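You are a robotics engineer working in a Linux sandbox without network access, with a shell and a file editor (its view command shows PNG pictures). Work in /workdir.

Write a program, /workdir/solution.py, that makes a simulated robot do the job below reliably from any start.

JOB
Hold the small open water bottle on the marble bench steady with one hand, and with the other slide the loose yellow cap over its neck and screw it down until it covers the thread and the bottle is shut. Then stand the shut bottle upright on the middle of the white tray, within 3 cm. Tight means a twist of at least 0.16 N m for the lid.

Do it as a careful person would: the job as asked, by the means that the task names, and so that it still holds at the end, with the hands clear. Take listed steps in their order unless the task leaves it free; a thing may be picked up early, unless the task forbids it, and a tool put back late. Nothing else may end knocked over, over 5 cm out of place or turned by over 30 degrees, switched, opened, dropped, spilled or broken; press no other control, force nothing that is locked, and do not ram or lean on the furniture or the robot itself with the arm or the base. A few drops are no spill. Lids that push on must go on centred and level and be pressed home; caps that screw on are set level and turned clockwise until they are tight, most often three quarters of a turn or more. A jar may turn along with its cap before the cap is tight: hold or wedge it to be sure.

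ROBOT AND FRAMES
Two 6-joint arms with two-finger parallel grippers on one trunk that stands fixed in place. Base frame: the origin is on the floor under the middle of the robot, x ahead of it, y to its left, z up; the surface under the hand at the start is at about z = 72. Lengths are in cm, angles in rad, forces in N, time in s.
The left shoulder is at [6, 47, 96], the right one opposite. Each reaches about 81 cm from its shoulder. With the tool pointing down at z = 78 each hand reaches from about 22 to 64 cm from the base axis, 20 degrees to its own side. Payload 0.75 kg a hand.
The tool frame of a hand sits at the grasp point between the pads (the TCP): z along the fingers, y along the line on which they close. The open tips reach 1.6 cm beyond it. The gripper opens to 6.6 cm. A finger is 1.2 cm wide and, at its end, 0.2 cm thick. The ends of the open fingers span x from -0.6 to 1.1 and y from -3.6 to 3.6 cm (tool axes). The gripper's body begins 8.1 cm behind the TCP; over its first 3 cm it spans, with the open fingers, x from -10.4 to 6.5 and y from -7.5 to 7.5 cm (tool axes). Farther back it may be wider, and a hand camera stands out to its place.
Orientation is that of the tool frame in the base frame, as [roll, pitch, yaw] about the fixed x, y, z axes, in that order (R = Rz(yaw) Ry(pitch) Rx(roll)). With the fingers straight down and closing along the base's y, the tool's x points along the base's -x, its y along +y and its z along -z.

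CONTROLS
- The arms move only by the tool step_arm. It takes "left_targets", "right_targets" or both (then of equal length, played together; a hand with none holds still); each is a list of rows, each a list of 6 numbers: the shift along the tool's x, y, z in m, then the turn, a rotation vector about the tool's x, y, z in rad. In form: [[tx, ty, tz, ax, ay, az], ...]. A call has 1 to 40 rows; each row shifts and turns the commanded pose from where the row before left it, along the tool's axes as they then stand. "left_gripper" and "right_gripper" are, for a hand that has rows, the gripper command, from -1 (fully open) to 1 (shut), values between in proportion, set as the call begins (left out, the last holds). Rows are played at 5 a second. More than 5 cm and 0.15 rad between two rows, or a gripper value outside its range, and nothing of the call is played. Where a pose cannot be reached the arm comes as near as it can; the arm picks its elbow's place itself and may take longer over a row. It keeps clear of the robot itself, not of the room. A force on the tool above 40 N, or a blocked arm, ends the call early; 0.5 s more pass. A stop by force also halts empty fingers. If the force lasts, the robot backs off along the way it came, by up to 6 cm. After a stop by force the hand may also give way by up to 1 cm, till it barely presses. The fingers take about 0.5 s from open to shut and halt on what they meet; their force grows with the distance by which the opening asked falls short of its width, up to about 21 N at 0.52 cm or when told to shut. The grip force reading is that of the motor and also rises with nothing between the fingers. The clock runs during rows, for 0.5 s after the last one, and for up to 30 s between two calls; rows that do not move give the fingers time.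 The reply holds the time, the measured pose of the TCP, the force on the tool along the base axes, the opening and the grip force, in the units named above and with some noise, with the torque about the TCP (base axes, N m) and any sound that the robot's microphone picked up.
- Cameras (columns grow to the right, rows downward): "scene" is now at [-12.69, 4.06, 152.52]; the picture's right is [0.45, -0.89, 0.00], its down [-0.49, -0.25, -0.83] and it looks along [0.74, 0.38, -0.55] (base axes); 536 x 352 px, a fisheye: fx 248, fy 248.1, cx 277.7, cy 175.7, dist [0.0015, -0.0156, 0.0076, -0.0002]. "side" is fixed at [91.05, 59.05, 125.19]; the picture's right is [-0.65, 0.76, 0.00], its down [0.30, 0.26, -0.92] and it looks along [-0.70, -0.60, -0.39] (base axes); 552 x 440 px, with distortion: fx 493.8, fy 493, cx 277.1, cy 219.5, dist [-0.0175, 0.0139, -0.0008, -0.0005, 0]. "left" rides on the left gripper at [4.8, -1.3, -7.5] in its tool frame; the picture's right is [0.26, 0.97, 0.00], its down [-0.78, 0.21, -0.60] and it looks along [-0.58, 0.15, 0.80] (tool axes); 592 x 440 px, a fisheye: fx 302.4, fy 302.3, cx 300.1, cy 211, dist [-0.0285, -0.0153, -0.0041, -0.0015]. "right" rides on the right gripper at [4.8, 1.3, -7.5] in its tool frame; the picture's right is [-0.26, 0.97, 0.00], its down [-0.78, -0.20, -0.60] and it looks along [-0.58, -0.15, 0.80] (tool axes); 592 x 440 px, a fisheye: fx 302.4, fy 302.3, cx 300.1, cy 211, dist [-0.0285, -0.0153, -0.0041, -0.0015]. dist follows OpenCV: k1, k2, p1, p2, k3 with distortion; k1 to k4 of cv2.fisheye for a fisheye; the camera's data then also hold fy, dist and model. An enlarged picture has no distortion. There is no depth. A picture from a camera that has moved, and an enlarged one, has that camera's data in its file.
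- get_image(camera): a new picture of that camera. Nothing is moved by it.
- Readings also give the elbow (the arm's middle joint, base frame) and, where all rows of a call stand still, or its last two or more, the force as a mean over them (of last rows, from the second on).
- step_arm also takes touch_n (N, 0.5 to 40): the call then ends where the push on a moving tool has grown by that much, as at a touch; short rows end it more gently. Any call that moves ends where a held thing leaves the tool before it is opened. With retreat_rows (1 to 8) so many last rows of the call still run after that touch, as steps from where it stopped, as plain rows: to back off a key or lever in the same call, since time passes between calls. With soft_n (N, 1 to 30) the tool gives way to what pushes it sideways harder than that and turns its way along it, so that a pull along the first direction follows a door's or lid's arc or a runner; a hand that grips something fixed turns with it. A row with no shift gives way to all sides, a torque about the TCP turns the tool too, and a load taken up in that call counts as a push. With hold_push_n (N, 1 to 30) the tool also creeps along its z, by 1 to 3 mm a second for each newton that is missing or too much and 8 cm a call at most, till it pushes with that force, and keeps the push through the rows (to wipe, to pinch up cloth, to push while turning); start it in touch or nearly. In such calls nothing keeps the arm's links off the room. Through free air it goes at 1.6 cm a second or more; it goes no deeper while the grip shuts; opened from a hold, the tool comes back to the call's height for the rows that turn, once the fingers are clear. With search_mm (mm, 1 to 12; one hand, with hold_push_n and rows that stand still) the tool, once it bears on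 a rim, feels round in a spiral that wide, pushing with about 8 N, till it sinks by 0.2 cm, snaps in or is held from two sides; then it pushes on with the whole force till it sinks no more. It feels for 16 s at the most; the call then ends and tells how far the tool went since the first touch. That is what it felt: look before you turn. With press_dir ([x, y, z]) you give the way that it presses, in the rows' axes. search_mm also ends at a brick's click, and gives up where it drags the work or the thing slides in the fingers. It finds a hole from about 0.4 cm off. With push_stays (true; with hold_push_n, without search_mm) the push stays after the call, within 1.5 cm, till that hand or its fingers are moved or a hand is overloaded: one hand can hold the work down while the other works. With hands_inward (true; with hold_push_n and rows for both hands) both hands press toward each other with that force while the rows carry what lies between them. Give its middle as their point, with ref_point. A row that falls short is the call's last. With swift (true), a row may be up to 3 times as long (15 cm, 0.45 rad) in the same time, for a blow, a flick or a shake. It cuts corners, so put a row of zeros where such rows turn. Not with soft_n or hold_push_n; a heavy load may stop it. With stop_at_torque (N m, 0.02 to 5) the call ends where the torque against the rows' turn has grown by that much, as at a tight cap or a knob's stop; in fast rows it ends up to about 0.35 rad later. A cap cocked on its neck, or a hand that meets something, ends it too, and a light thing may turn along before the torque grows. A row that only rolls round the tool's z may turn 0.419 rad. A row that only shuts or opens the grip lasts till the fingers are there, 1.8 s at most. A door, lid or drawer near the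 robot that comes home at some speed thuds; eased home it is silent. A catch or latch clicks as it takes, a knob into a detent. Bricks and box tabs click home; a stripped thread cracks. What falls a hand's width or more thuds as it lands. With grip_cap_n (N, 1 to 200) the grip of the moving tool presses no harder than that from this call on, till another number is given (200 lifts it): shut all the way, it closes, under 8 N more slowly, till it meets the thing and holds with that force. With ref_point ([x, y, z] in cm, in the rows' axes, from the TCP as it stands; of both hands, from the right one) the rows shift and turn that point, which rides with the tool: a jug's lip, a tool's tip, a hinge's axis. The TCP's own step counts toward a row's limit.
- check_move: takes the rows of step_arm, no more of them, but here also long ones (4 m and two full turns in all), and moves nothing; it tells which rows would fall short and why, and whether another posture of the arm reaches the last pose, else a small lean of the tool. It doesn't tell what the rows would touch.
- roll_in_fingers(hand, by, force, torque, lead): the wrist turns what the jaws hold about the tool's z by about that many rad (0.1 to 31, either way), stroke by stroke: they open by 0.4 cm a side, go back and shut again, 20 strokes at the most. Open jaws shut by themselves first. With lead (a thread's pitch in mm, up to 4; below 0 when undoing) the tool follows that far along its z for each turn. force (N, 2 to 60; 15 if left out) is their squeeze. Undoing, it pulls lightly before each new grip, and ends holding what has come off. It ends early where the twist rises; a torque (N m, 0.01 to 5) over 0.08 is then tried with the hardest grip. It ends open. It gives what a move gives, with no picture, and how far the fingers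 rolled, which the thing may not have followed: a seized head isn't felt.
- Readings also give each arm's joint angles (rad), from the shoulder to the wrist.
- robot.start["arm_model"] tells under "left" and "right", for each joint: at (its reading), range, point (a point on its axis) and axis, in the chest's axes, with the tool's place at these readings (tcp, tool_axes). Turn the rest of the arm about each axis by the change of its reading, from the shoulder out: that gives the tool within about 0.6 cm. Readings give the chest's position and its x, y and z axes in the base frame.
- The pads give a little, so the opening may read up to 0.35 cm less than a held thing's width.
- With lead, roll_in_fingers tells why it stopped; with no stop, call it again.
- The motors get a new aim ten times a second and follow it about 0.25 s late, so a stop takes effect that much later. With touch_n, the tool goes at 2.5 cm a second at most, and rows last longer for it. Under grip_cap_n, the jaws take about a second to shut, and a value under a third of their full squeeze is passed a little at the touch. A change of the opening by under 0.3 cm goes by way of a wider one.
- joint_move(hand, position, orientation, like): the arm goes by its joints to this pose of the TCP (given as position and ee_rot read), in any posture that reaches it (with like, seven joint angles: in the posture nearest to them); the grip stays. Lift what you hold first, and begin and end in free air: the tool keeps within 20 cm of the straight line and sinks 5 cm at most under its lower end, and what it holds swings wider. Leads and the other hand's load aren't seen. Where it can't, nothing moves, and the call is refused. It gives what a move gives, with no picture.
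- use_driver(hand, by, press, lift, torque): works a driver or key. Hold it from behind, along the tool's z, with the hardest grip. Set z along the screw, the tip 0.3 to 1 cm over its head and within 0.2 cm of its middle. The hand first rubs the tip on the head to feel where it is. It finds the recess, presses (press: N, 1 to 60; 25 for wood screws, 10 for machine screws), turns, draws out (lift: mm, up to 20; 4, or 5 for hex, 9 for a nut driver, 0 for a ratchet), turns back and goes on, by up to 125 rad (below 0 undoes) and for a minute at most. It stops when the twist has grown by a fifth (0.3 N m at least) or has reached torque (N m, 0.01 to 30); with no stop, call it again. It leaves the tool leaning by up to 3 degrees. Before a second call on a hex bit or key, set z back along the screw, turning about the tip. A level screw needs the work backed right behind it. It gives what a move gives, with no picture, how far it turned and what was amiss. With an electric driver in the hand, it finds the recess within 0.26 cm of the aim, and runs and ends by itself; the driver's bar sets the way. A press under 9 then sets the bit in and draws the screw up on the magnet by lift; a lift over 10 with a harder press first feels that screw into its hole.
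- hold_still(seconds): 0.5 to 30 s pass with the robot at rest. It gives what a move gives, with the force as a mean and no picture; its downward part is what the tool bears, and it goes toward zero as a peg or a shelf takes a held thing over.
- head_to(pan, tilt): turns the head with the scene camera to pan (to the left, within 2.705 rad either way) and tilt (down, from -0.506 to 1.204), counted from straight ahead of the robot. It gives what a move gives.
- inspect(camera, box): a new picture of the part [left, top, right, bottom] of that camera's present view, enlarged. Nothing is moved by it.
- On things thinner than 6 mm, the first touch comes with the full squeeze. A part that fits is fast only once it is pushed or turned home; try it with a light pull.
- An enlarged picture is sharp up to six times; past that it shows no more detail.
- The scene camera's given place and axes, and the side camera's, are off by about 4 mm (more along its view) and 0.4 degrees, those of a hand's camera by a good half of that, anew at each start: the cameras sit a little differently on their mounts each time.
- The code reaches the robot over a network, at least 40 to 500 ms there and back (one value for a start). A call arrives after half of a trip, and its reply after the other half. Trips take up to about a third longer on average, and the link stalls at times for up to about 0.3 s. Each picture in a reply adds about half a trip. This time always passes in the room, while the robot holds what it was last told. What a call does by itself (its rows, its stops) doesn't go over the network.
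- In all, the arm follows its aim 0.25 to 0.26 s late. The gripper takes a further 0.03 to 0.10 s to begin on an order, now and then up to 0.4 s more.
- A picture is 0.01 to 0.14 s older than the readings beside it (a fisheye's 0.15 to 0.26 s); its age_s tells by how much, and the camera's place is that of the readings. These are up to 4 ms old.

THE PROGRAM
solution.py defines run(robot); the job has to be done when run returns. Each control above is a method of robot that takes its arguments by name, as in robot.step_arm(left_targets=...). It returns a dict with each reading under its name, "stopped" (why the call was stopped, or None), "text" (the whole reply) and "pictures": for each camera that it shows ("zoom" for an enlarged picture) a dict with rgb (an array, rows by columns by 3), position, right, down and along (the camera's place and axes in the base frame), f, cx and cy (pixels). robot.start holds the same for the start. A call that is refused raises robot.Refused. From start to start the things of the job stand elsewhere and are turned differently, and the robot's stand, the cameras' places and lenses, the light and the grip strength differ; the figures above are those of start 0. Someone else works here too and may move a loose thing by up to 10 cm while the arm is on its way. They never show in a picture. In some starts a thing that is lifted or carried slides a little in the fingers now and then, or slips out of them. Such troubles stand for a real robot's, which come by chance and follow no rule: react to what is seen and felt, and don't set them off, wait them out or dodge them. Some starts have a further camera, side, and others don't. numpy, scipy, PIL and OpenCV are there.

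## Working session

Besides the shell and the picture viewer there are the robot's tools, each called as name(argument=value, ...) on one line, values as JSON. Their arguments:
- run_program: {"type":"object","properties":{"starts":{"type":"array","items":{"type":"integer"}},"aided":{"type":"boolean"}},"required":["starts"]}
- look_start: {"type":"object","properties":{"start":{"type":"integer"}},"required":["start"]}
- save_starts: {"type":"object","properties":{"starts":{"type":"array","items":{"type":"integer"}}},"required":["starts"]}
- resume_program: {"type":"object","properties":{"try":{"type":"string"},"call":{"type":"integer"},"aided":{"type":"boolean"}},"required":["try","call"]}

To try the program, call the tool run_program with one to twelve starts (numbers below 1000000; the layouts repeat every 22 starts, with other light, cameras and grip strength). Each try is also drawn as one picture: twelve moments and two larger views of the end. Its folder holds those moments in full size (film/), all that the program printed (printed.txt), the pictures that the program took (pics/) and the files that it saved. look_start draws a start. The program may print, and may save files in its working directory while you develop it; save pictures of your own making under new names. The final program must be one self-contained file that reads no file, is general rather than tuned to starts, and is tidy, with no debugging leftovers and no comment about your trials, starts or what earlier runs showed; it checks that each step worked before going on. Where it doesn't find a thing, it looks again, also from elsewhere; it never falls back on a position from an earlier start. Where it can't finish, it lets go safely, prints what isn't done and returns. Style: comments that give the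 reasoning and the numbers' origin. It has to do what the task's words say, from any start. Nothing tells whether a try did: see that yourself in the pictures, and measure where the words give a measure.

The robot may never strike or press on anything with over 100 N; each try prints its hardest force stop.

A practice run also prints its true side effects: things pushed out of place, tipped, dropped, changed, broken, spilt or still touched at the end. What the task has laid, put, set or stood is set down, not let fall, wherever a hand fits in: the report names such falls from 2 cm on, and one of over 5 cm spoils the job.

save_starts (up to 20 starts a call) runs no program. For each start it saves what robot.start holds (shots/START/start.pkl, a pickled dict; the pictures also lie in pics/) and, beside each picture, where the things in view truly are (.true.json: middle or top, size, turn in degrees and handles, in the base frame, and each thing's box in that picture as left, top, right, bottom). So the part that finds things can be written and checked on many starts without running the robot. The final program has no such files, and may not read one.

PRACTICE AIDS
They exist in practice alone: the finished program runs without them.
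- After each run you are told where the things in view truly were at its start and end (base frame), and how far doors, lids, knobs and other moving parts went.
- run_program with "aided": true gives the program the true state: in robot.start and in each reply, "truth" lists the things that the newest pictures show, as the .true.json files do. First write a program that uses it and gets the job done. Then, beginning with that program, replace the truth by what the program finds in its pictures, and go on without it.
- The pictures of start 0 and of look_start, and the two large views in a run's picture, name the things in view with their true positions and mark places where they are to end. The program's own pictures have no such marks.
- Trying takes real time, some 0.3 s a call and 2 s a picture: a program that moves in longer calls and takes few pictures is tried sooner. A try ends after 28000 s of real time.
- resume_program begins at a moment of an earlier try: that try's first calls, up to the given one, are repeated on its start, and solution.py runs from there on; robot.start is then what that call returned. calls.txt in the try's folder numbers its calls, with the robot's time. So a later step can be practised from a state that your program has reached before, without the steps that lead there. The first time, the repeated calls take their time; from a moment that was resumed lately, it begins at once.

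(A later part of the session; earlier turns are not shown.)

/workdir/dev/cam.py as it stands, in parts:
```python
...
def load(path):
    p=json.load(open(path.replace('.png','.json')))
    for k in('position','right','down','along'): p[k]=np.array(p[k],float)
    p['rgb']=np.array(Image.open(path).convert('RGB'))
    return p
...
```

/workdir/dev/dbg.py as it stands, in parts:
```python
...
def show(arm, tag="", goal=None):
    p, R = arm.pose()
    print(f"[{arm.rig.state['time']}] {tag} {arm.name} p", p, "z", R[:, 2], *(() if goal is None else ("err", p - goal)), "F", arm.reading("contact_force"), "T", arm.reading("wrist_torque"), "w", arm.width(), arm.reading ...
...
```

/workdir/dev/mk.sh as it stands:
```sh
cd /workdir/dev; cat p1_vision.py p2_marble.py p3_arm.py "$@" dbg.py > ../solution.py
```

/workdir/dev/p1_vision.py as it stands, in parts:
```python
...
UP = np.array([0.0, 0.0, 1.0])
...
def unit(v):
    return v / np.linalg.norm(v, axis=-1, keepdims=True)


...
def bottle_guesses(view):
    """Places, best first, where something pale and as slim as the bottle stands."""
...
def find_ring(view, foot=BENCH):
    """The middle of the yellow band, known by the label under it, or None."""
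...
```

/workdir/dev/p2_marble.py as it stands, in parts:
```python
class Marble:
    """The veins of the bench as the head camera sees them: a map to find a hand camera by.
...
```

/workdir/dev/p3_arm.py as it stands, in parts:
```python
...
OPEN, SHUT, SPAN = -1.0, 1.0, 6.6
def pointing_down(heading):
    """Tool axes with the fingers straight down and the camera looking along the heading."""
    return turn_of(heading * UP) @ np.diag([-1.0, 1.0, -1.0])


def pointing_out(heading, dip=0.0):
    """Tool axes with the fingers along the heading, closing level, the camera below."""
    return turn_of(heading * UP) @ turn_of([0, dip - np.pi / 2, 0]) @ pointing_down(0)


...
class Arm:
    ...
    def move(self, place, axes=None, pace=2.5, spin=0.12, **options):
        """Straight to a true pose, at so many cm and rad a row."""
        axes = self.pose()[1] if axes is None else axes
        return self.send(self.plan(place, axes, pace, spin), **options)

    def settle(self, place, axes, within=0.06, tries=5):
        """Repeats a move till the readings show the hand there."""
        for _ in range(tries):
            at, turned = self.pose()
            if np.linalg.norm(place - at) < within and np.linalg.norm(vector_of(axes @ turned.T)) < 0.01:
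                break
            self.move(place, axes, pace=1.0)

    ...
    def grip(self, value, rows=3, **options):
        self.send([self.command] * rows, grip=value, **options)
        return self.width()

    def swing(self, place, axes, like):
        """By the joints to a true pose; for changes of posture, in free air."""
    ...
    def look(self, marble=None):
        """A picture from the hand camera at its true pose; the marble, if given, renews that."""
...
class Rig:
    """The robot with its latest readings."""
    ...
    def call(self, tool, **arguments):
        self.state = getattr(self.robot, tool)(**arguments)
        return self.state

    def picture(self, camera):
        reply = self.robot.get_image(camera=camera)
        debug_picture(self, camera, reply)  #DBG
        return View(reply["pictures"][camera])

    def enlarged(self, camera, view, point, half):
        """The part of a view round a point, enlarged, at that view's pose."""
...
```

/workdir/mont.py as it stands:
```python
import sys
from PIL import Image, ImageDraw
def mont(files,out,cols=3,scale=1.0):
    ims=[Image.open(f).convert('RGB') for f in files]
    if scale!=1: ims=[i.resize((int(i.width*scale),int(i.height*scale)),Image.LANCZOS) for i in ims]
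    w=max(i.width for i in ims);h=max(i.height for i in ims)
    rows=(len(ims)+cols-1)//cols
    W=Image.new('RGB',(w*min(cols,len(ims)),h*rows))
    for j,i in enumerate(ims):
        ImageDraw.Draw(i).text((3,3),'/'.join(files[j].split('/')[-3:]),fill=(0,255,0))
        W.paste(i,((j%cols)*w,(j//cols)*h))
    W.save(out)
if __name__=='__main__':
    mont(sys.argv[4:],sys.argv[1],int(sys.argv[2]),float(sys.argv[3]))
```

```bash
cd /workdir; cat dev/e4.py; cat runs/008_start0/printed.txt | cut -c1-250 | tail -30; python mont.py /tmp/m.png 3 1 runs/009_start7/pics/008_zoom.png runs/009_start7/pics/011_left.png runs/009_start7/pics/013_left.png
```

```text
def run(robot):
    rig=Rig(robot);L,R=rig.left,rig.right
    R.move(np.array([28,-42,110.]),pointing_down(0),pace=4);L.move(np.array([22,42,110.]),pointing_down(0),pace=4)
    rig.call('head_to',pan=0,tilt=0.85)
    wide=rig.picture('scene')
    marble=Marble([rig.enlarged('scene',wide,[45,y,72],90) for y in(25,-25)])
    g=bottle_guesses(wide)[0];ring=find_ring(rig.enlarged('scene',wide,g+13*UP,40));print('ring',ring)
    d=unit((ring-L.shoulder)*[1,1,0]);hd=np.arctan2(d[1],d[0])
    L.swing(ring-16*d+2*UP,pointing_out(hd,0.3),[-hd,0.2,2.2,0,-0.8,0]);show(L)
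    L.look(marble)
    tg=ring-10*d-1.5*UP;L.move(tg,pointing_out(hd));show(L,'',tg);L.look(marble)
    L.settle(tg,pointing_out(hd));show(L,'',tg)
    for dz in(0.7,0,-0.6,-1.0,-1.4,-1.8,-2.2,-3.0):
        tg=ring+dz*UP
        if dz==0.7: L.move(tg-6*d,pointing_out(hd))
        L.move(tg,pointing_out(hd),pace=1.5);show(L,f'dz {dz}',tg)
        L.settle(tg,pointing_out(hd));show(L,'  settled',tg)
        L.grip(SHUT,rows=7,grip_cap_n=6);show(L,'  shut',tg)
        if dz in(-1.4,): 
            L.look(marble);v=rig.picture('side');rig.enlarged('side',v,ring,40)
        L.grip(OPEN)
    tg=ring-1.4*UP;L.move(tg,pointing_out(hd));L.settle(tg,pointing_out(hd))
    L.grip(SHUT,rows=7,grip_cap_n=200);show(L,'full',tg)
    for k in range(3):
        tg=tg+1.0*UP;L.move(tg,pointing_out(hd),pace=0.5);show(L,'lift',tg)
    v=rig.picture('side');rig.enlarged('side',v,ring,40)
    for k in range(3):
        tg=tg-1.0*UP;L.move(tg,pointing_out(hd),pace=0.5);show(L,'lower',tg)
    L.grip(OPEN);show(L,'open',tg)
[29.4] dz 0 left p [ 37.56 -11.03  92.35] z [ 0.48 -0.88  0.01] err [ 0.  -0.1  0.5] F [ 0.5 -5.1  4.7] T [0.18 0.1  0.1 ] w 6.56 0.0 still [36.8, -11.2, 82.6] yaw 81.0 tilt 0; lid [39.0, -20.0, 72.6] yaw -90.0 tilt 0;
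[34.1]   settled left p [ 37.51 -10.95  91.7 ] z [ 0.48 -0.88 -0.  ] err [-0.05 -0.02 -0.15] F [-2.3  2.5 -8.1] T [0.05 0.07 0.07] w 6.56 0.1 still [36.8, -11.2, 82.6] yaw 81.0 tilt 0; lid [39.0, -20.0, 72.6] yaw -90.0 tilt 0;
[39.3]   shut left p [ 37.7  -10.96  92.11] z [ 0.48 -0.88  0.01] err [ 0.14 -0.03  0.26] F [-0.7  1.9 -0.8] T [-0.17 -0.14 -0.06] w 2.35 6.1 still [36.7, -11.3, 82.7] yaw 80.0 tilt 1; lid [39.0, -20.0, 72.6] yaw -90.0 tilt 0;
[41.8] dz -0.6 left p [ 37.61 -11.    91.72] z [ 0.48 -0.88  0.01] err [ 0.05 -0.07  0.47] F [ 1.4 -2.   5.3] T [ 0.36  0.14 -0.05] w 6.6 0.1 still [36.8, -11.2, 82.6] yaw 80.0 tilt 0; lid [39.0, -20.0, 72.6] yaw -90.0 tilt 0;
[46.6]   settled left p [ 37.64 -10.91  91.29] z [ 0.48 -0.88  0.  ] err [0.08 0.02 0.04] F [ 3.6 -3.  -6.9] T [ 0.27  0.13 -0.08] w 6.6 0.0 still [36.8, -11.2, 82.6] yaw 80.0 tilt 0; lid [39.0, -20.0, 72.6] yaw -90.0 tilt 0;
[51.6]   shut left p [ 37.58 -11.02  91.45] z [ 0.48 -0.88  0.  ] err [ 0.02 -0.09  0.2 ] F [ 1.   0.5 -1.6] T [-0.29 -0.11 -0.08] w 2.52 5.4 still [36.6, -11.3, 82.7] yaw 80.0 tilt 1; lid [39.0, -20.0, 72.6] yaw -90.0 tilt 0;
[54.1] dz -1.0 left p [ 37.53 -10.93  91.17] z [ 0.48 -0.88  0.01] err [-0.03 -0.    0.32] F [ 0.6 -4.5  5.3] T [0.26 0.19 0.07] w 6.56 0.0 still [36.8, -11.2, 82.6] yaw 80.0 tilt 0; lid [39.0, -20.0, 72.6] yaw -90.0 tilt 0;
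[57.0]   settled left p [ 37.56 -10.93  90.87] z [ 0.48 -0.88  0.  ] err [ 0.   -0.    0.02] F [ 1.9 -3.1 -5.1] T [ 0.38  0.09 -0.05] w 6.56 0.1 still [36.8, -11.2, 82.6] yaw 80.0 tilt 0; lid [39.0, -20.0, 72.6] yaw -90.0 tilt 0;
[61.9]   shut left p [ 37.6  -10.94  90.94] z [ 0.48 -0.88  0.  ] err [ 0.04 -0.01  0.09] F [ 2.3 -2.6 -0.5] T [-0.28 -0.22 -0.05] w 2.86 5.8 still [36.6, -11.3, 82.7] yaw 81.0 tilt 1; lid [39.0, -20.0, 72.6] yaw -90.0 tilt 0;
[64.4] dz -1.4 left p [ 37.49 -10.98  90.74] z [ 0.48 -0.88  0.01] err [-0.07 -0.05  0.29] F [-4.4  7.9  7.2] T [0.33 0.21 0.07] w 6.56 0.0 still [36.8, -11.2, 82.6] yaw 81.0 tilt 0; lid [39.0, -20.0, 72.6] yaw -90.0 tilt 0;
[65.4]   settled left p [ 37.55 -10.92  90.5 ] z [ 0.48 -0.88  0.  ] err [-0.01  0.01  0.05] F [-6.5  9.3  6.2] T [-0.31 -0.13  0.1 ] w 6.56 0.1 still [36.8, -11.2, 82.6] yaw 81.0 tilt 0; lid [39.0, -20.0, 72.6] yaw -90.0 tilt 0;
[70.1]   shut left p [ 37.83 -10.81  90.39] z [ 0.48 -0.88  0.  ] err [ 0.27  0.12 -0.06] F [-1.8  5.7  5.5] T [ 0.05 -0.05  0.  ] w 3.2 4.4 still [36.8, -11.3, 82.7] yaw 80.0 tilt 0; lid [39.0, -20.0, 72.6] yaw -90.0 tilt 0;
  look left False (50, 59) shift [ 2.    0.85 -0.35] twist [ 2.73 -2.34  1.42]
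[73.0] dz -1.8 left p [ 37.58 -10.9   89.93] z [ 0.48 -0.88 -0.  ] err [ 0.02  0.03 -0.12] F [-4.5  9.8  7.7] T [0.26 0.19 0.12] w 6.6 0.1 still [36.8, -11.2, 82.6] yaw 80.0 tilt 0; lid [39.0, -20.0, 72.6] yaw -90.0 tilt 0;
[74.9]   settled left p [ 37.56 -10.92  90.06] z [ 0.48 -0.88  0.  ] err [0.   0.01 0.01] F [ 1.5 -0.9 -5.5] T [-0.13 -0.12 -0.07] w 6.6 0.0 still [36.8, -11.2, 82.6] yaw 80.0 tilt 0; lid [39.0, -20.0, 72.6] yaw -90.0 tilt 0;
[79.1]   shut left p [ 37.54 -10.93  90.  ] z [ 0.48 -0.88 -0.01] err [-0.02 -0.   -0.05] F [ 1.6 -5.4 -0.7] T [-0.29 -0.14  0.09] w 3.54 6.1 still [36.6, -11.3, 82.7] yaw 80.0 tilt 1; lid [39.0, -20.0, 72.6] yaw -90.0 tilt 0;
[81.6] dz -2.2 left p [ 37.51 -10.92  89.77] z [ 0.48 -0.88  0.  ] err [-0.05  0.01  0.12] F [-3.9 10.3  7.5] T [ 0.27  0.03 -0.08] w 6.6 0.1 still [36.8, -11.3, 82.6] yaw 80.0 tilt 0; lid [39.0, -20.0, 72.6] yaw -90.0 tilt 0;
[84.5]   settled left p [ 37.61 -10.92  89.66] z [ 0.48 -0.88  0.  ] err [0.05 0.01 0.01] F [ 4.4 -8.6 -7.6] T [-0.25 -0.09  0.06] w 6.6 0.1 still [36.8, -11.3, 82.6] yaw 80.0 tilt 0; lid [39.0, -20.0, 72.6] yaw -90.0 tilt 0;
[88.8]   shut left p [ 37.6  -10.87  89.68] z [ 0.48 -0.88  0.  ] err [0.04 0.06 0.03] F [ 6.6 -9.   0.5] T [ 0.06  0.02 -0.07] w 3.74 5.2 still [36.6, -11.3, 82.7] yaw 80.0 tilt 1; lid [39.0, -20.0, 72.6] yaw -90.0 tilt 0;
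[91.3] dz -3.0 left p [ 37.54 -11.04  89.01] z [ 0.48 -0.88  0.  ] err [-0.02 -0.11  0.16] F [-6.3 14.5  7.9] T [ 0.35  0.08 -0.06] w 6.6 0.0 still [36.8, -11.2, 82.6] yaw 80.0 tilt 0; lid [39.0, -20.0, 72.6] yaw -90.0 tilt 0;
[93.2]   settled left p [ 37.53 -10.95  88.82] z [ 0.48 -0.88 -0.  ] err [-0.03 -0.02 -0.03] F [-0.3 -2.6  4.1] T [-0.28 -0.15  0.09] w 6.6 0.0 still [36.8, -11.2, 82.6] yaw 80.0 tilt 0; lid [39.0, -20.0, 72.6] yaw -90.0 tilt 0;
[96.8]   shut left p [ 37.62 -10.84  88.64] z [ 0.48 -0.88 -0.  ] err [ 0.06  0.09 -0.21] F [ 1.5 -3.6  3.5] T [0.26 0.18 0.03] w 4.45 3.4 still [36.6, -11.3, 82.7] yaw 80.0 tilt 1; lid [39.0, -20.0, 72.6] yaw -90.0 tilt 0;
[106.7] full left p [ 37.71 -10.85  90.67] z [ 0.48 -0.88  0.01] err [0.15 0.08 0.22] F [ 0.2 -1.2  4.6] T [0.27 0.26 0.08] w 2.92 20.9 still [36.7, -11.3, 82.7] yaw 80.0 tilt 1; lid [39.0, -20.0, 72.6] yaw -90.0 tilt 0;
[107.8] lift left p [ 37.63 -10.79  90.7 ] z [ 0.48 -0.88 -0.01] err [ 0.07  0.14 -0.75] F [  7.4 -13.5 -12.7] T [-0.35 -0.15  0.07] w 2.92 20.8 still [36.6, -11.2, 82.7] yaw 80.0 tilt 1; lid [39.0, -20.0, 72.6] yaw -90.0 tilt 0;
[109.4] lift left p [ 37.41 -10.83  91.  ] z [ 0.48 -0.88 -0.03] err [-0.15  0.1  -1.45] F [ 10.2 -17.2 -18.2] T [-0.32 -0.08  0.1 ] w 2.86 19.6 still [36.3, -11.4, 82.9] yaw 80.0 tilt 1; lid [39.0, -20.0, 72.6] yaw -90.0 tilt 0;
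[111.2] lift left p [ 37.44 -10.91  93.2 ] z [ 0.48 -0.88 -0.01] err [-0.12  0.02 -0.25] F [  5.4  -9.3 -15.6] T [ 0.17  0.01 -0.09] w 2.86 19.9 still [36.4, -11.6, 85.1] yaw 80.0 tilt 2; lid [39.0, -20.0, 72.6] yaw -90.0 tilt 0;
[112.5] lower left p [ 37.53 -10.88  93.62] z [ 0.48 -0.88  0.01] err [-0.03  0.05  1.17] F [-7.6 14.2  3. ] T [0.26 0.16 0.08] w 2.62 14.7 still [36.4, -11.4, 85.1] yaw 80.0 tilt 0; lid [39.0, -20.0, 72.6] yaw -90.0 tilt 0;
[114.3] lower left p [ 37.73 -10.9   91.56] z [ 0.48 -0.88  0.01] err [0.17 0.03 0.11] F [-7.4 16.5  4.7] T [ 0.39  0.14 -0.09] w 2.41 20.5 still [36.6, -11.4, 82.7] yaw 80.0 tilt 0; lid [39.0, -20.0, 72.6] yaw -90.0 tilt 0;
[115.8] lower left p [ 37.72 -11.1   91.52] z [ 0.48 -0.88  0.03] err [ 0.16 -0.17  1.07] F [-6.7 16.8  7.5] T [0.1  0.2  0.08] w 2.41 20.4 still [36.7, -11.6, 82.7] yaw 80.0 tilt 0; lid [39.0, -20.0, 72.6] yaw -90.0 tilt 0;
[117.4] open left p [ 37.53 -11.23  91.56] z [ 0.48 -0.88  0.03] err [-0.03 -0.3   1.11] F [-5.4 11.1  5.1] T [ 0.09  0.   -0.04] w 6.6 0.0 still [36.7, -11.5, 82.6] yaw 79.0 tilt 0; lid [39.0, -20.0, 72.6] yaw -90.0 tilt 0;
```

View /tmp/m.png

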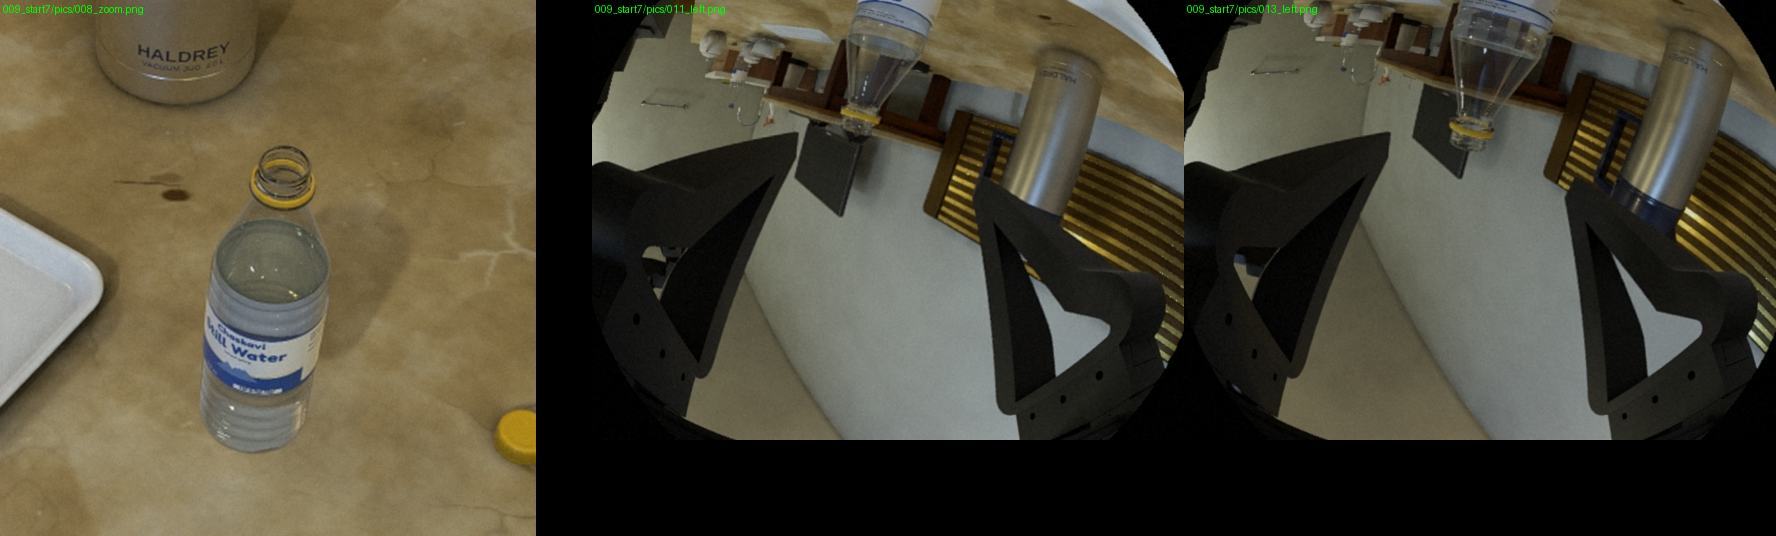

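```bash
cd /workdir; python - <<'EOF'
import json,glob,numpy as np
for s in range(22):
    T={}
    for f in glob.glob(f'shots/{s}/pics/*.true.json'):
        for t in json.load(open(f))['things']: T[t['name']]=t
    b=T.get('still water bottle');l=T.get('lid');t=T.get('white tray')
    f=lambda x:(x['centre'][:2] if x else None)
    print(s,'bottle',f(b),'cap',f(l),'tray',f(t),t and t['yaw'],'dL %.0f dR %.0f'%(np.hypot(b['centre'][0]-6,b['centre'][1]-47),np.hypot(b['centre'][0]-6,b['centre'][1]+47)) if b else '', 'b-c %.0f'%np.hypot(*(np.array(f(b))-f(l))) if b and l else '', 'tL %.0f'%np.hypot(t['centre'][0]-6,t['centre'][1]-47) if t else '')
EOF
cat > dev/e8.py <<'EOF'
def run(robot):
    rig=Rig(robot);L,R=rig.left,rig.right
    R.move(np.array([28,-42,110.]),pointing_down(0),pace=4);L.move(np.array([22,42,110.]),pointing_down(0),pace=4)
    rig.call('head_to',pan=0,tilt=0.85)
    wide=rig.picture('scene')
    zs=[rig.enlarged('scene',wide,[45,y,72],90) for y in(25,-25)];marble=Marble(zs)
    g=bottle_guesses(wide)[0];ring=find_ring(rig.enlarged('scene',wide,g+13*UP,40));print('ring',ring)
    d=unit((ring-L.shoulder)*[1,1,0]);hd=np.arctan2(d[1],d[0]);A=pointing_out(hd)
    L.swing(ring-16*d+2*UP,pointing_out(hd,0.35),[-hd,0.2,2.2,0,-0.8,0]);show(L)
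    L.look(marble)
    def sh(*a):
        rig.picture('scene');show(L,*a)
    tg=ring-1*UP;L.move(tg-6*d,A);v=L.look();rig.enlarged('left',v,ring,110);L.move(tg,A,pace=1.5);L.settle(tg,A,0.12);sh('neck',tg)
    v=L.look();rig.enlarged('left',v,ring,110)
    for dz in(-3,-4,-5,-6,-7,-8):
        tg=ring+dz*UP;L.move(tg,A,pace=0.5);sh(f'dz {dz}',tg)
        L.grip(SHUT,rows=6,grip_cap_n=6);sh('  soft',tg);L.grip(OPEN);
    sh('open',tg)
    L.grip(SHUT,rows=3,grip_cap_n=200);sh('full',tg)
    for dz in(1,2,3,4,3,2,1,0,-0.5):
        L.move(tg+dz*UP,A,pace=0.5);sh(f'lift {dz}',tg+dz*UP)
    L.grip(OPEN);sh('open')
    for dz in(-6,-4,-1):
        tg=ring+dz*UP;L.move(tg,A,pace=0.5);sh(f'dz {dz}',tg)
EOF
sh dev/mk.sh e8.py
```

```text
0 bottle [36.8, -11.2] cap [39.0, -20.0] tray [41.6, 23.5] 94.0 dL 66 dR 47 b-c 9 tL 43
1 bottle [52.4, -7.5] cap [39.0, -20.0] tray [47.2, 25.3] 90.0 dL 72 dR 61 b-c 18 tL 47
2 bottle [54.1, -11.1] cap [39.0, -20.0] tray [37.4, 21.8] -122.0 dL 75 dR 60 b-c 18 tL 40
3 bottle [33.4, -5.2] cap [39.0, -20.0] tray [37.4, 16.8] 11.0 dL 59 dR 50 b-c 16 tL 44
4 bottle [39.9, -3.2] cap [39.0, -20.0] tray [43.1, 24.1] -140.0 dL 61 dR 55 b-c 17 tL 44
5 bottle [31.8, -5.5] cap [39.0, -20.0] tray [40.3, 22.3] 30.0 dL 58 dR 49 b-c 16 tL 42
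6 bottle [41.7, -12.6] cap [39.0, -25.0] tray [35.8, 11.0] -120.0 dL 69 dR 50 b-c 13 tL 47
7 bottle [41.1, -9.4] cap [39.0, -25.0] tray [44.9, 16.5] -127.0 dL 66 dR 51 b-c 16 tL 49
8 bottle [34.8, -19.0] cap [44.0, -20.0] tray [40.3, 19.2] -147.0 dL 72 dR 40 b-c 9 tL 44
9 bottle [41.4, -7.4] cap [39.0, -25.0] tray [39.8, 16.4] 98.0 dL 65 dR 53 b-c 18 tL 46
10 bottle [47.7, -4.2] cap [39.0, -20.0] tray [40.5, 34.1] 20.0 dL 66 dR 60 b-c 18 tL 37
11 bottle [41.7, -10.2] cap [44.0, -20.0] tray [47.3, 15.4] 1.0 dL 67 dR 51 b-c 10 tL 52
12 bottle [39.3, -10.0] cap [39.0, -20.0] tray [43.1, 12.7] 111.0 dL 66 dR 50 b-c 10 tL 51
13 bottle [56.5, -10.8] cap [39.0, -25.0] tray [33.2, 16.0] -79.0 dL 77 dR 62 b-c 23 tL 41
14 bottle [51.1, -7.0] cap [39.0, -15.0] tray [34.6, 16.5] -46.0 dL 70 dR 60 b-c 15 tL 42
15 bottle [40.4, -8.8] cap [39.0, -20.0] tray [42.2, 18.0] -24.0 dL 66 dR 51 b-c 11 tL 46
16 bottle [35.2, -12.2] cap [39.0, -20.0] tray [41.9, 13.0] 72.0 dL 66 dR 45 b-c 9 tL 49
17 bottle [51.8, -14.9] cap [44.0, -25.0] tray [46.7, 12.7] 66.0 dL 77 dR 56 b-c 13 tL 53
18 bottle [26.4, -16.4] cap [39.0, -20.0] tray [34.1, 8.4] 165.0 dL 67 dR 37 b-c 13 tL 48
19 bottle [49.7, -10.1] cap [39.0, -25.0] tray [35.5, 23.2] 60.0 dL 72 dR 57 b-c 18 tL 38
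20 bottle [32.1, -10.4] cap [39.0, -15.0] tray [40.7, 28.4] 5.0 dL 63 dR 45 b-c 8 tL 39
21 bottle [39.2, -9.1] cap [39.0, -20.0] tray [34.1, 17.5] 155.0 dL 65 dR 50 b-c 11 tL 41
```

run_program(starts=[7,0,1], aided=true)

```text
start 7: the program ran to its end; ended at 91 s after 75 calls; force stops 0; side effects: none; picture: runs/014_start7/film.png
truly, at the start (base frame, cm): still water bottle middle [41.1, -9.4, 82.6], turned -122.0 degrees; white tray middle [44.9, 16.5, 72.9], turned -127.0 degrees; lid middle [39.0, -25.0, 72.6], turned -90.0 degrees
truly, at the end (base frame, cm): still water bottle middle [41.4, -9.9, 82.6], turned -121.0 degrees; white tray middle [44.9, 16.5, 72.9], turned -127.0 degrees; lid middle [39.0, -25.0, 72.6], turned -90.0 degrees; steel flask middle [72.6, -7.5, 86.6], turned -87.0 degrees; flask lid middle [72.5, -5.9, 101.2], turned -87.0 degrees
t 0; lid [39.0, -25.0, 72.6] yaw -90.0 tilt 0;
[69.0] lift 3 left p [42.08 -9.18 86.34] z [ 0.54 -0.84 -0.02] err [-0.08  0.17 -0.51] F [  9.3 -16.5 -18.9] T [0.08 0.13 0.11] w 5.77 26.2 still [41.1, -9.3, 85.6] yaw -121.0 tilt 1; lid [39.0, -25.0, 72.6] yaw -90.0 tilt 0;
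[71.2] lift 4 left p [42.1  -9.25 87.34] z [ 0.54 -0.84 -0.02] err [-0.06  0.1  -0.51] F [ 11.5 -17.3 -18. ] T [0.3  0.22 0.05] w 5.77 26.2 still [41.1, -9.3, 86.6] yaw -121.0 tilt 1; lid [39.0, -25.0, 72.6] yaw -90.0 tilt 0;
[73.0] lift 3 left p [42.13 -9.49 88.12] z [ 0.53 -0.85  0.01] err [-0.03 -0.14  1.27] F [-8.2 12.2  4.4] T [0.34 0.24 0.09] w 5.77 26.8 still [41.1, -9.6, 87.4] yaw -121.0 tilt 2; lid [39.0, -25.0, 72.6] yaw -90.0 tilt 0;
[75.5] lift 2 left p [42.13 -9.32 86.02] z [ 0.54 -0.84  0.01] err [-0.03  0.03  0.17] F [-7.6 13.9  5.9] T [ 0.35  0.17 -0.09] w 5.77 26.8 still [41.1, -9.4, 85.2] yaw -121.0 tilt 2; lid [39.0, -25.0, 72.6] yaw -90.0 tilt 0;
[77.5] lift 1 left p [42.34 -9.25 84.93] z [ 0.54 -0.84  0.01] err [0.18 0.1  0.08] F [-8.  11.4  6.3] T [0.38 0.25 0.11] w 5.77 27.1 still [41.3, -9.3, 84.2] yaw -121.0 tilt 2; lid [39.0, -25.0, 72.6] yaw -90.0 tilt 0;
[79.5] lift 0 left p [42.38 -9.28 83.99] z [ 0.54 -0.84  0.01] err [0.22 0.07 0.14] F [-5.1  8.9  5.3] T [ 0.32  0.2  -0.09] w 5.77 26.8 still [41.4, -9.4, 83.2] yaw -121.0 tilt 2; lid [39.0, -25.0, 72.6] yaw -90.0 tilt 0;
[81.3] lift -0.5 left p [42.19 -9.44 83.46] z [ 0.54 -0.84  0.01] err [ 0.03 -0.09  0.11] F [-5.5  9.6  4.4] T [-0.29 -0.19 -0.08] w 5.77 26.7 still [41.2, -9.6, 82.7] yaw -121.0 tilt 2; lid [39.0, -25.0, 72.6] yaw -90.0 tilt 0;
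[83.4] open left p [42.23 -9.52 83.59] z [ 0.54 -0.84  0.01] F [-5.7 10.9  3.3] T [ 0.12 -0.02 -0.06] w 6.61 0.1 still [41.4, -9.9, 82.6] yaw -121.0 tilt 0; lid [39.0, -25.0, 72.6] yaw -90.0 tilt 0;
[85.8] dz -6 left p [42.25 -9.43 85.64] z [ 0.54 -0.84  0.01] err [ 0.09 -0.08 -0.21] F [  7.6 -13.8 -14.4] T [-0.33 -0.15  0.08] w 6.61 0.0 still [41.4, -9.9, 82.6] yaw -121.0 tilt 0; lid [39.0, -25.0, 72.6] yaw -90.0 tilt 0;
[88.1] dz -4 left p [42.13 -9.29 87.86] z [ 0.54 -0.84 -0.  ] err [-0.03  0.06  0.01] F [  9.1 -13.4 -13.2] T [-0.3  -0.22  0.01] w 6.61 0.0 still [41.4, -9.9, 82.6] yaw -121.0 tilt 0; lid [39.0, -25.0, 72.6] yaw -90.0 tilt 0;
[90.7] dz -1 left p [42.08 -9.26 90.94] z [ 0.54 -0.84 -0.01] err [-0.08  0.09  0.09] F [  8.7 -14.6 -11.3] T [-0.39 -0.17  0.08] w 6.61 0.0 still [41.4, -9.9, 82.6] yaw -121.0 tilt 0; lid [39.0, -25.0, 72.6] yaw -90.0 tilt 0;

start 0: the program ran to its end; ended at 78 s after 80 calls; force stops 0; side effects: none; picture: runs/014_start0/film.png
truly, at the start (base frame, cm): still water bottle middle [36.8, -11.2, 82.6], turned 81.0 degrees; white tray middle [41.6, 23.5, 72.9], turned 94.0 degrees; lid middle [39.0, -20.0, 72.6], turned -90.0 degrees; flask lid middle [72.5, -0.9, 101.2], turned -87.0 degrees
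truly, at the end (base frame, cm): still water bottle middle [36.9, -11.5, 82.6], turned 81.0 degrees; white tray middle [41.6, 23.5, 72.9], turned 94.0 degrees; lid middle [39.0, -20.0, 72.6], turned -90.0 degrees; steel flask middle [72.6, -2.4, 86.6], turned -87.0 degrees; flask lid middle [72.5, -0.9, 101.2], turned -87.0 degrees
] yaw -90.0 tilt 0;
[62.2] lift 3 left p [ 37.5  -10.86  86.64] z [ 0.48 -0.88 -0.01] err [-0.11  0.07 -0.21] F [  8.9 -16.7 -19.6] T [-0.1  -0.14 -0.06] w 5.64 21.2 still [36.6, -11.1, 85.4] yaw 80.0 tilt 0; lid [39.0, -20.0, 72.6] yaw -90.0 tilt 0;
[63.7] lift 4 left p [ 37.48 -10.9   87.52] z [ 0.48 -0.88 -0.01] err [-0.13  0.03 -0.33] F [  7.7 -16.7 -20.7] T [-0.3  -0.18  0.07] w 5.61 20.9 still [36.6, -11.1, 86.3] yaw 80.0 tilt 0; lid [39.0, -20.0, 72.6] yaw -90.0 tilt 0;
[64.9] lift 3 left p [ 37.64 -11.03  88.23] z [ 0.48 -0.88  0.02] err [ 0.03 -0.1   1.38] F [-8.5 15.4  5.4] T [0.32 0.18 0.09] w 5.61 21.4 still [36.7, -11.3, 87.0] yaw 80.0 tilt 2; lid [39.0, -20.0, 72.6] yaw -90.0 tilt 0;
[66.8] lift 2 left p [ 37.58 -10.88  86.01] z [ 0.48 -0.88  0.  ] err [-0.03  0.05  0.16] F [-6.6 15.4  7.3] T [ 0.33  0.17 -0.07] w 5.61 21.1 still [36.7, -11.1, 84.8] yaw 80.0 tilt 1; lid [39.0, -20.0, 72.6] yaw -90.0 tilt 0;
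[68.2] lift 1 left p [ 37.6  -10.95  85.01] z [ 0.48 -0.88  0.  ] err [-0.01 -0.02  0.16] F [-7.2 13.7  6.9] T [ 0.34  0.18 -0.05] w 5.61 20.7 still [36.7, -11.2, 83.7] yaw 80.0 tilt 1; lid [39.0, -20.0, 72.6] yaw -90.0 tilt 0;
[69.7] lift 0 left p [ 37.64 -10.99  83.94] z [ 0.48 -0.88  0.  ] err [ 0.03 -0.06  0.09] F [-7.3 15.1  7.4] T [0.35 0.21 0.04] w 5.61 20.6 still [36.7, -11.2, 82.7] yaw 80.0 tilt 1; lid [39.0, -20.0, 72.6] yaw -90.0 tilt 0;
[70.9] lift -0.5 left p [ 37.73 -11.12  83.92] z [ 0.49 -0.87  0.01] err [ 0.12 -0.19  0.57] F [-6.7 16.1  9.3] T [ 0.5   0.24 -0.14] w 5.64 21.1 still [36.8, -11.4, 82.7] yaw 81.0 tilt 1; lid [39.0, -20.0, 72.6] yaw -90.0 tilt 0;
[72.5] open left p [ 37.62 -11.22  84.02] z [ 0.48 -0.88  0.01] F [-5.2 10.4  7.2] T [0.2  0.12 0.09] w 6.6 0.0 still [36.9, -11.5, 82.6] yaw 81.0 tilt 0; lid [39.0, -20.0, 72.6] yaw -90.0 tilt 0;
[74.2] dz -6 left p [ 37.75 -11.03  85.42] z [ 0.48 -0.88  0.  ] err [ 0.14 -0.1  -0.43] F [  7.1 -15.8 -13.1] T [-0.32 -0.13  0.09] w 6.6 0.0 still [36.9, -11.5, 82.6] yaw 81.0 tilt 0; lid [39.0, -20.0, 72.6] yaw -90.0 tilt 0;
[76.0] dz -4 left p [ 37.59 -10.85  87.81] z [ 0.48 -0.88 -0.01] err [-0.02  0.08 -0.04] F [  8.1 -15.3 -12.5] T [-0.28 -0.22 -0.09] w 6.6 0.0 still [36.9, -11.5, 82.6] yaw 81.0 tilt 0; lid [39.0, -20.0, 72.6] yaw -90.0 tilt 0;
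[78.3] dz -1 left p [ 37.53 -10.86  90.79] z [ 0.48 -0.88 -0.01] err [-0.08  0.07 -0.06] F [  5.2 -14.  -11.6] T [-0.3  -0.13  0.12] w 6.6 0.0 still [36.9, -11.5, 82.6] yaw 81.0 tilt 0; lid [39.0, -20.0, 72.6] yaw -90.0 tilt 0;

start 1: the program ran to its end; ended at 95 s after 80 calls; force stops 2, the hardest at 40 N; side effects: none; picture: runs/014_start1/film.png
truly, at the start (base frame, cm): still water bottle middle [52.4, -7.5, 82.6], turned -152.0 degrees; white tray middle [47.2, 25.3, 72.9], turned 90.0 degrees; lid middle [39.0, -20.0, 72.6], turned -90.0 degrees; flask lid middle [72.5, -0.9, 101.2], turned -87.0 degrees; steel flask middle [72.6, -2.4, 86.6], turned -87.0 degrees
truly, at the end (base frame, cm): still water bottle middle [52.4, -7.8, 82.6], turned -151.0 degrees; white tray middle [47.2, 25.3, 72.9], turned 90.0 degrees; steel flask middle [72.6, -2.4, 86.6], turned -87.0 degrees; flask lid middle [72.5, -0.9, 101.2], turned -87.0 degrees; lid middle [39.0, -20.0, 72.6], turned -90.0 degrees
ill [52.0, -6.9, 82.7] yaw -151.0 tilt 1; lid [39.0, -20.0, 72.6] yaw -90.0 tilt 0;
EARLY left stopped in row 9 (left hand): the force on the tool passed its limit at 40 N (the readings are from after the stop); the commanded pose is now the measured one []
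[74.8] lift 4 left p [51.55 -6.61 83.98] z [ 0.65 -0.76 -0.06] err [-0.47  0.46 -3.87] F [ 0.5  0.2 -1.5] T [-0.12 -0.19 -0.01] w 5.84 19.6 still [51.8, -6.9, 82.7] yaw -151.0 tilt 1; lid [39.0, -20.0, 72.6] yaw -90.0 tilt 0;
[77.8] lift 3 left p [51.83 -6.77 85.07] z [ 0.65 -0.76 -0.03] err [-0.19  0.3  -1.78] F [-4.7  5.3 -1.7] T [0.26 0.29 0.07] w 5.73 20.3 still [51.9, -6.9, 82.7] yaw -151.0 tilt 0; lid [39.0, -20.0, 72.6] yaw -90.0 tilt 0;
[79.4] lift 2 left p [52.11 -7.15 86.28] z [ 0.65 -0.76  0.  ] err [ 0.09 -0.08  0.43] F [-12.1  16.4   5.3] T [ 0.45  0.32 -0.1 ] w 5.73 19.6 still [52.2, -7.4, 84.0] yaw -151.0 tilt 2; lid [39.0, -20.0, 72.6] yaw -90.0 tilt 0;
[81.2] lift 1 left p [51.92 -7.15 85.18] z [ 0.65 -0.76  0.01] err [-0.1  -0.08  0.33] F [-12.4  17.8   7.1] T [ 0.42  0.28 -0.08] w 5.73 19.4 still [52.0, -7.4, 82.9] yaw -151.0 tilt 2; lid [39.0, -20.0, 72.6] yaw -90.0 tilt 0;
[83.1] lift 0 left p [52.17 -7.29 85.  ] z [ 0.65 -0.76  0.03] err [ 0.15 -0.22  1.15] F [-17.2  16.1   8. ] T [-0.03  0.14  0.06] w 5.73 19.4 still [52.2, -7.5, 82.7] yaw -151.0 tilt 2; lid [39.0, -20.0, 72.6] yaw -90.0 tilt 0;
[85.1] lift -0.5 left p [52.12 -7.33 84.98] z [ 0.64 -0.76  0.03] err [ 0.1  -0.26  1.63] F [-10.5  12.8  13.6] T [ 0.07  0.19 -0.05] w 5.73 19.2 still [52.2, -7.6, 82.7] yaw -151.0 tilt 2; lid [39.0, -20.0, 72.6] yaw -90.0 tilt 0;
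[87.3] open left p [52.13 -7.13 83.72] z [ 0.65 -0.76  0.01] F [-0.8  0.7  4.9] T [0.09 0.14 0.05] w 6.59 0.0 still [52.4, -7.8, 82.6] yaw -151.0 tilt 0; lid [39.0, -20.0, 72.6] yaw -90.0 tilt 0;
[89.6] dz -6 left p [51.84 -6.89 83.76] z [ 0.65 -0.76 -0.02] err [-0.18  0.18 -2.09] F [ 12.3 -17.  -13.1] T [-0.35 -0.3   0.08] w 6.59 0.1 still [52.4, -7.8, 82.6] yaw -151.0 tilt 0; lid [39.0, -20.0, 72.6] yaw -90.0 tilt 0;
[92.6] dz -4 left p [52.17 -6.89 87.93] z [ 0.65 -0.76 -0.  ] err [0.15 0.18 0.08] F [ 12.7 -17.3 -12.8] T [-0.37 -0.25  0.12] w 6.59 0.0 still [52.4, -7.8, 82.6] yaw -151.0 tilt 0; lid [39.0, -20.0, 72.6] yaw -90.0 tilt 0;
[95.0] dz -1 left p [52.08 -6.98 90.81] z [ 0.65 -0.76 -0.  ] err [ 0.06  0.09 -0.04] F [ 13.8 -15.  -11.9] T [-0.28 -0.32 -0.06] w 6.59 0.1 still [52.4, -7.8, 82.6] yaw -151.0 tilt 0; lid [39.0, -20.0, 72.6] yaw -90.0 tilt 0;
```

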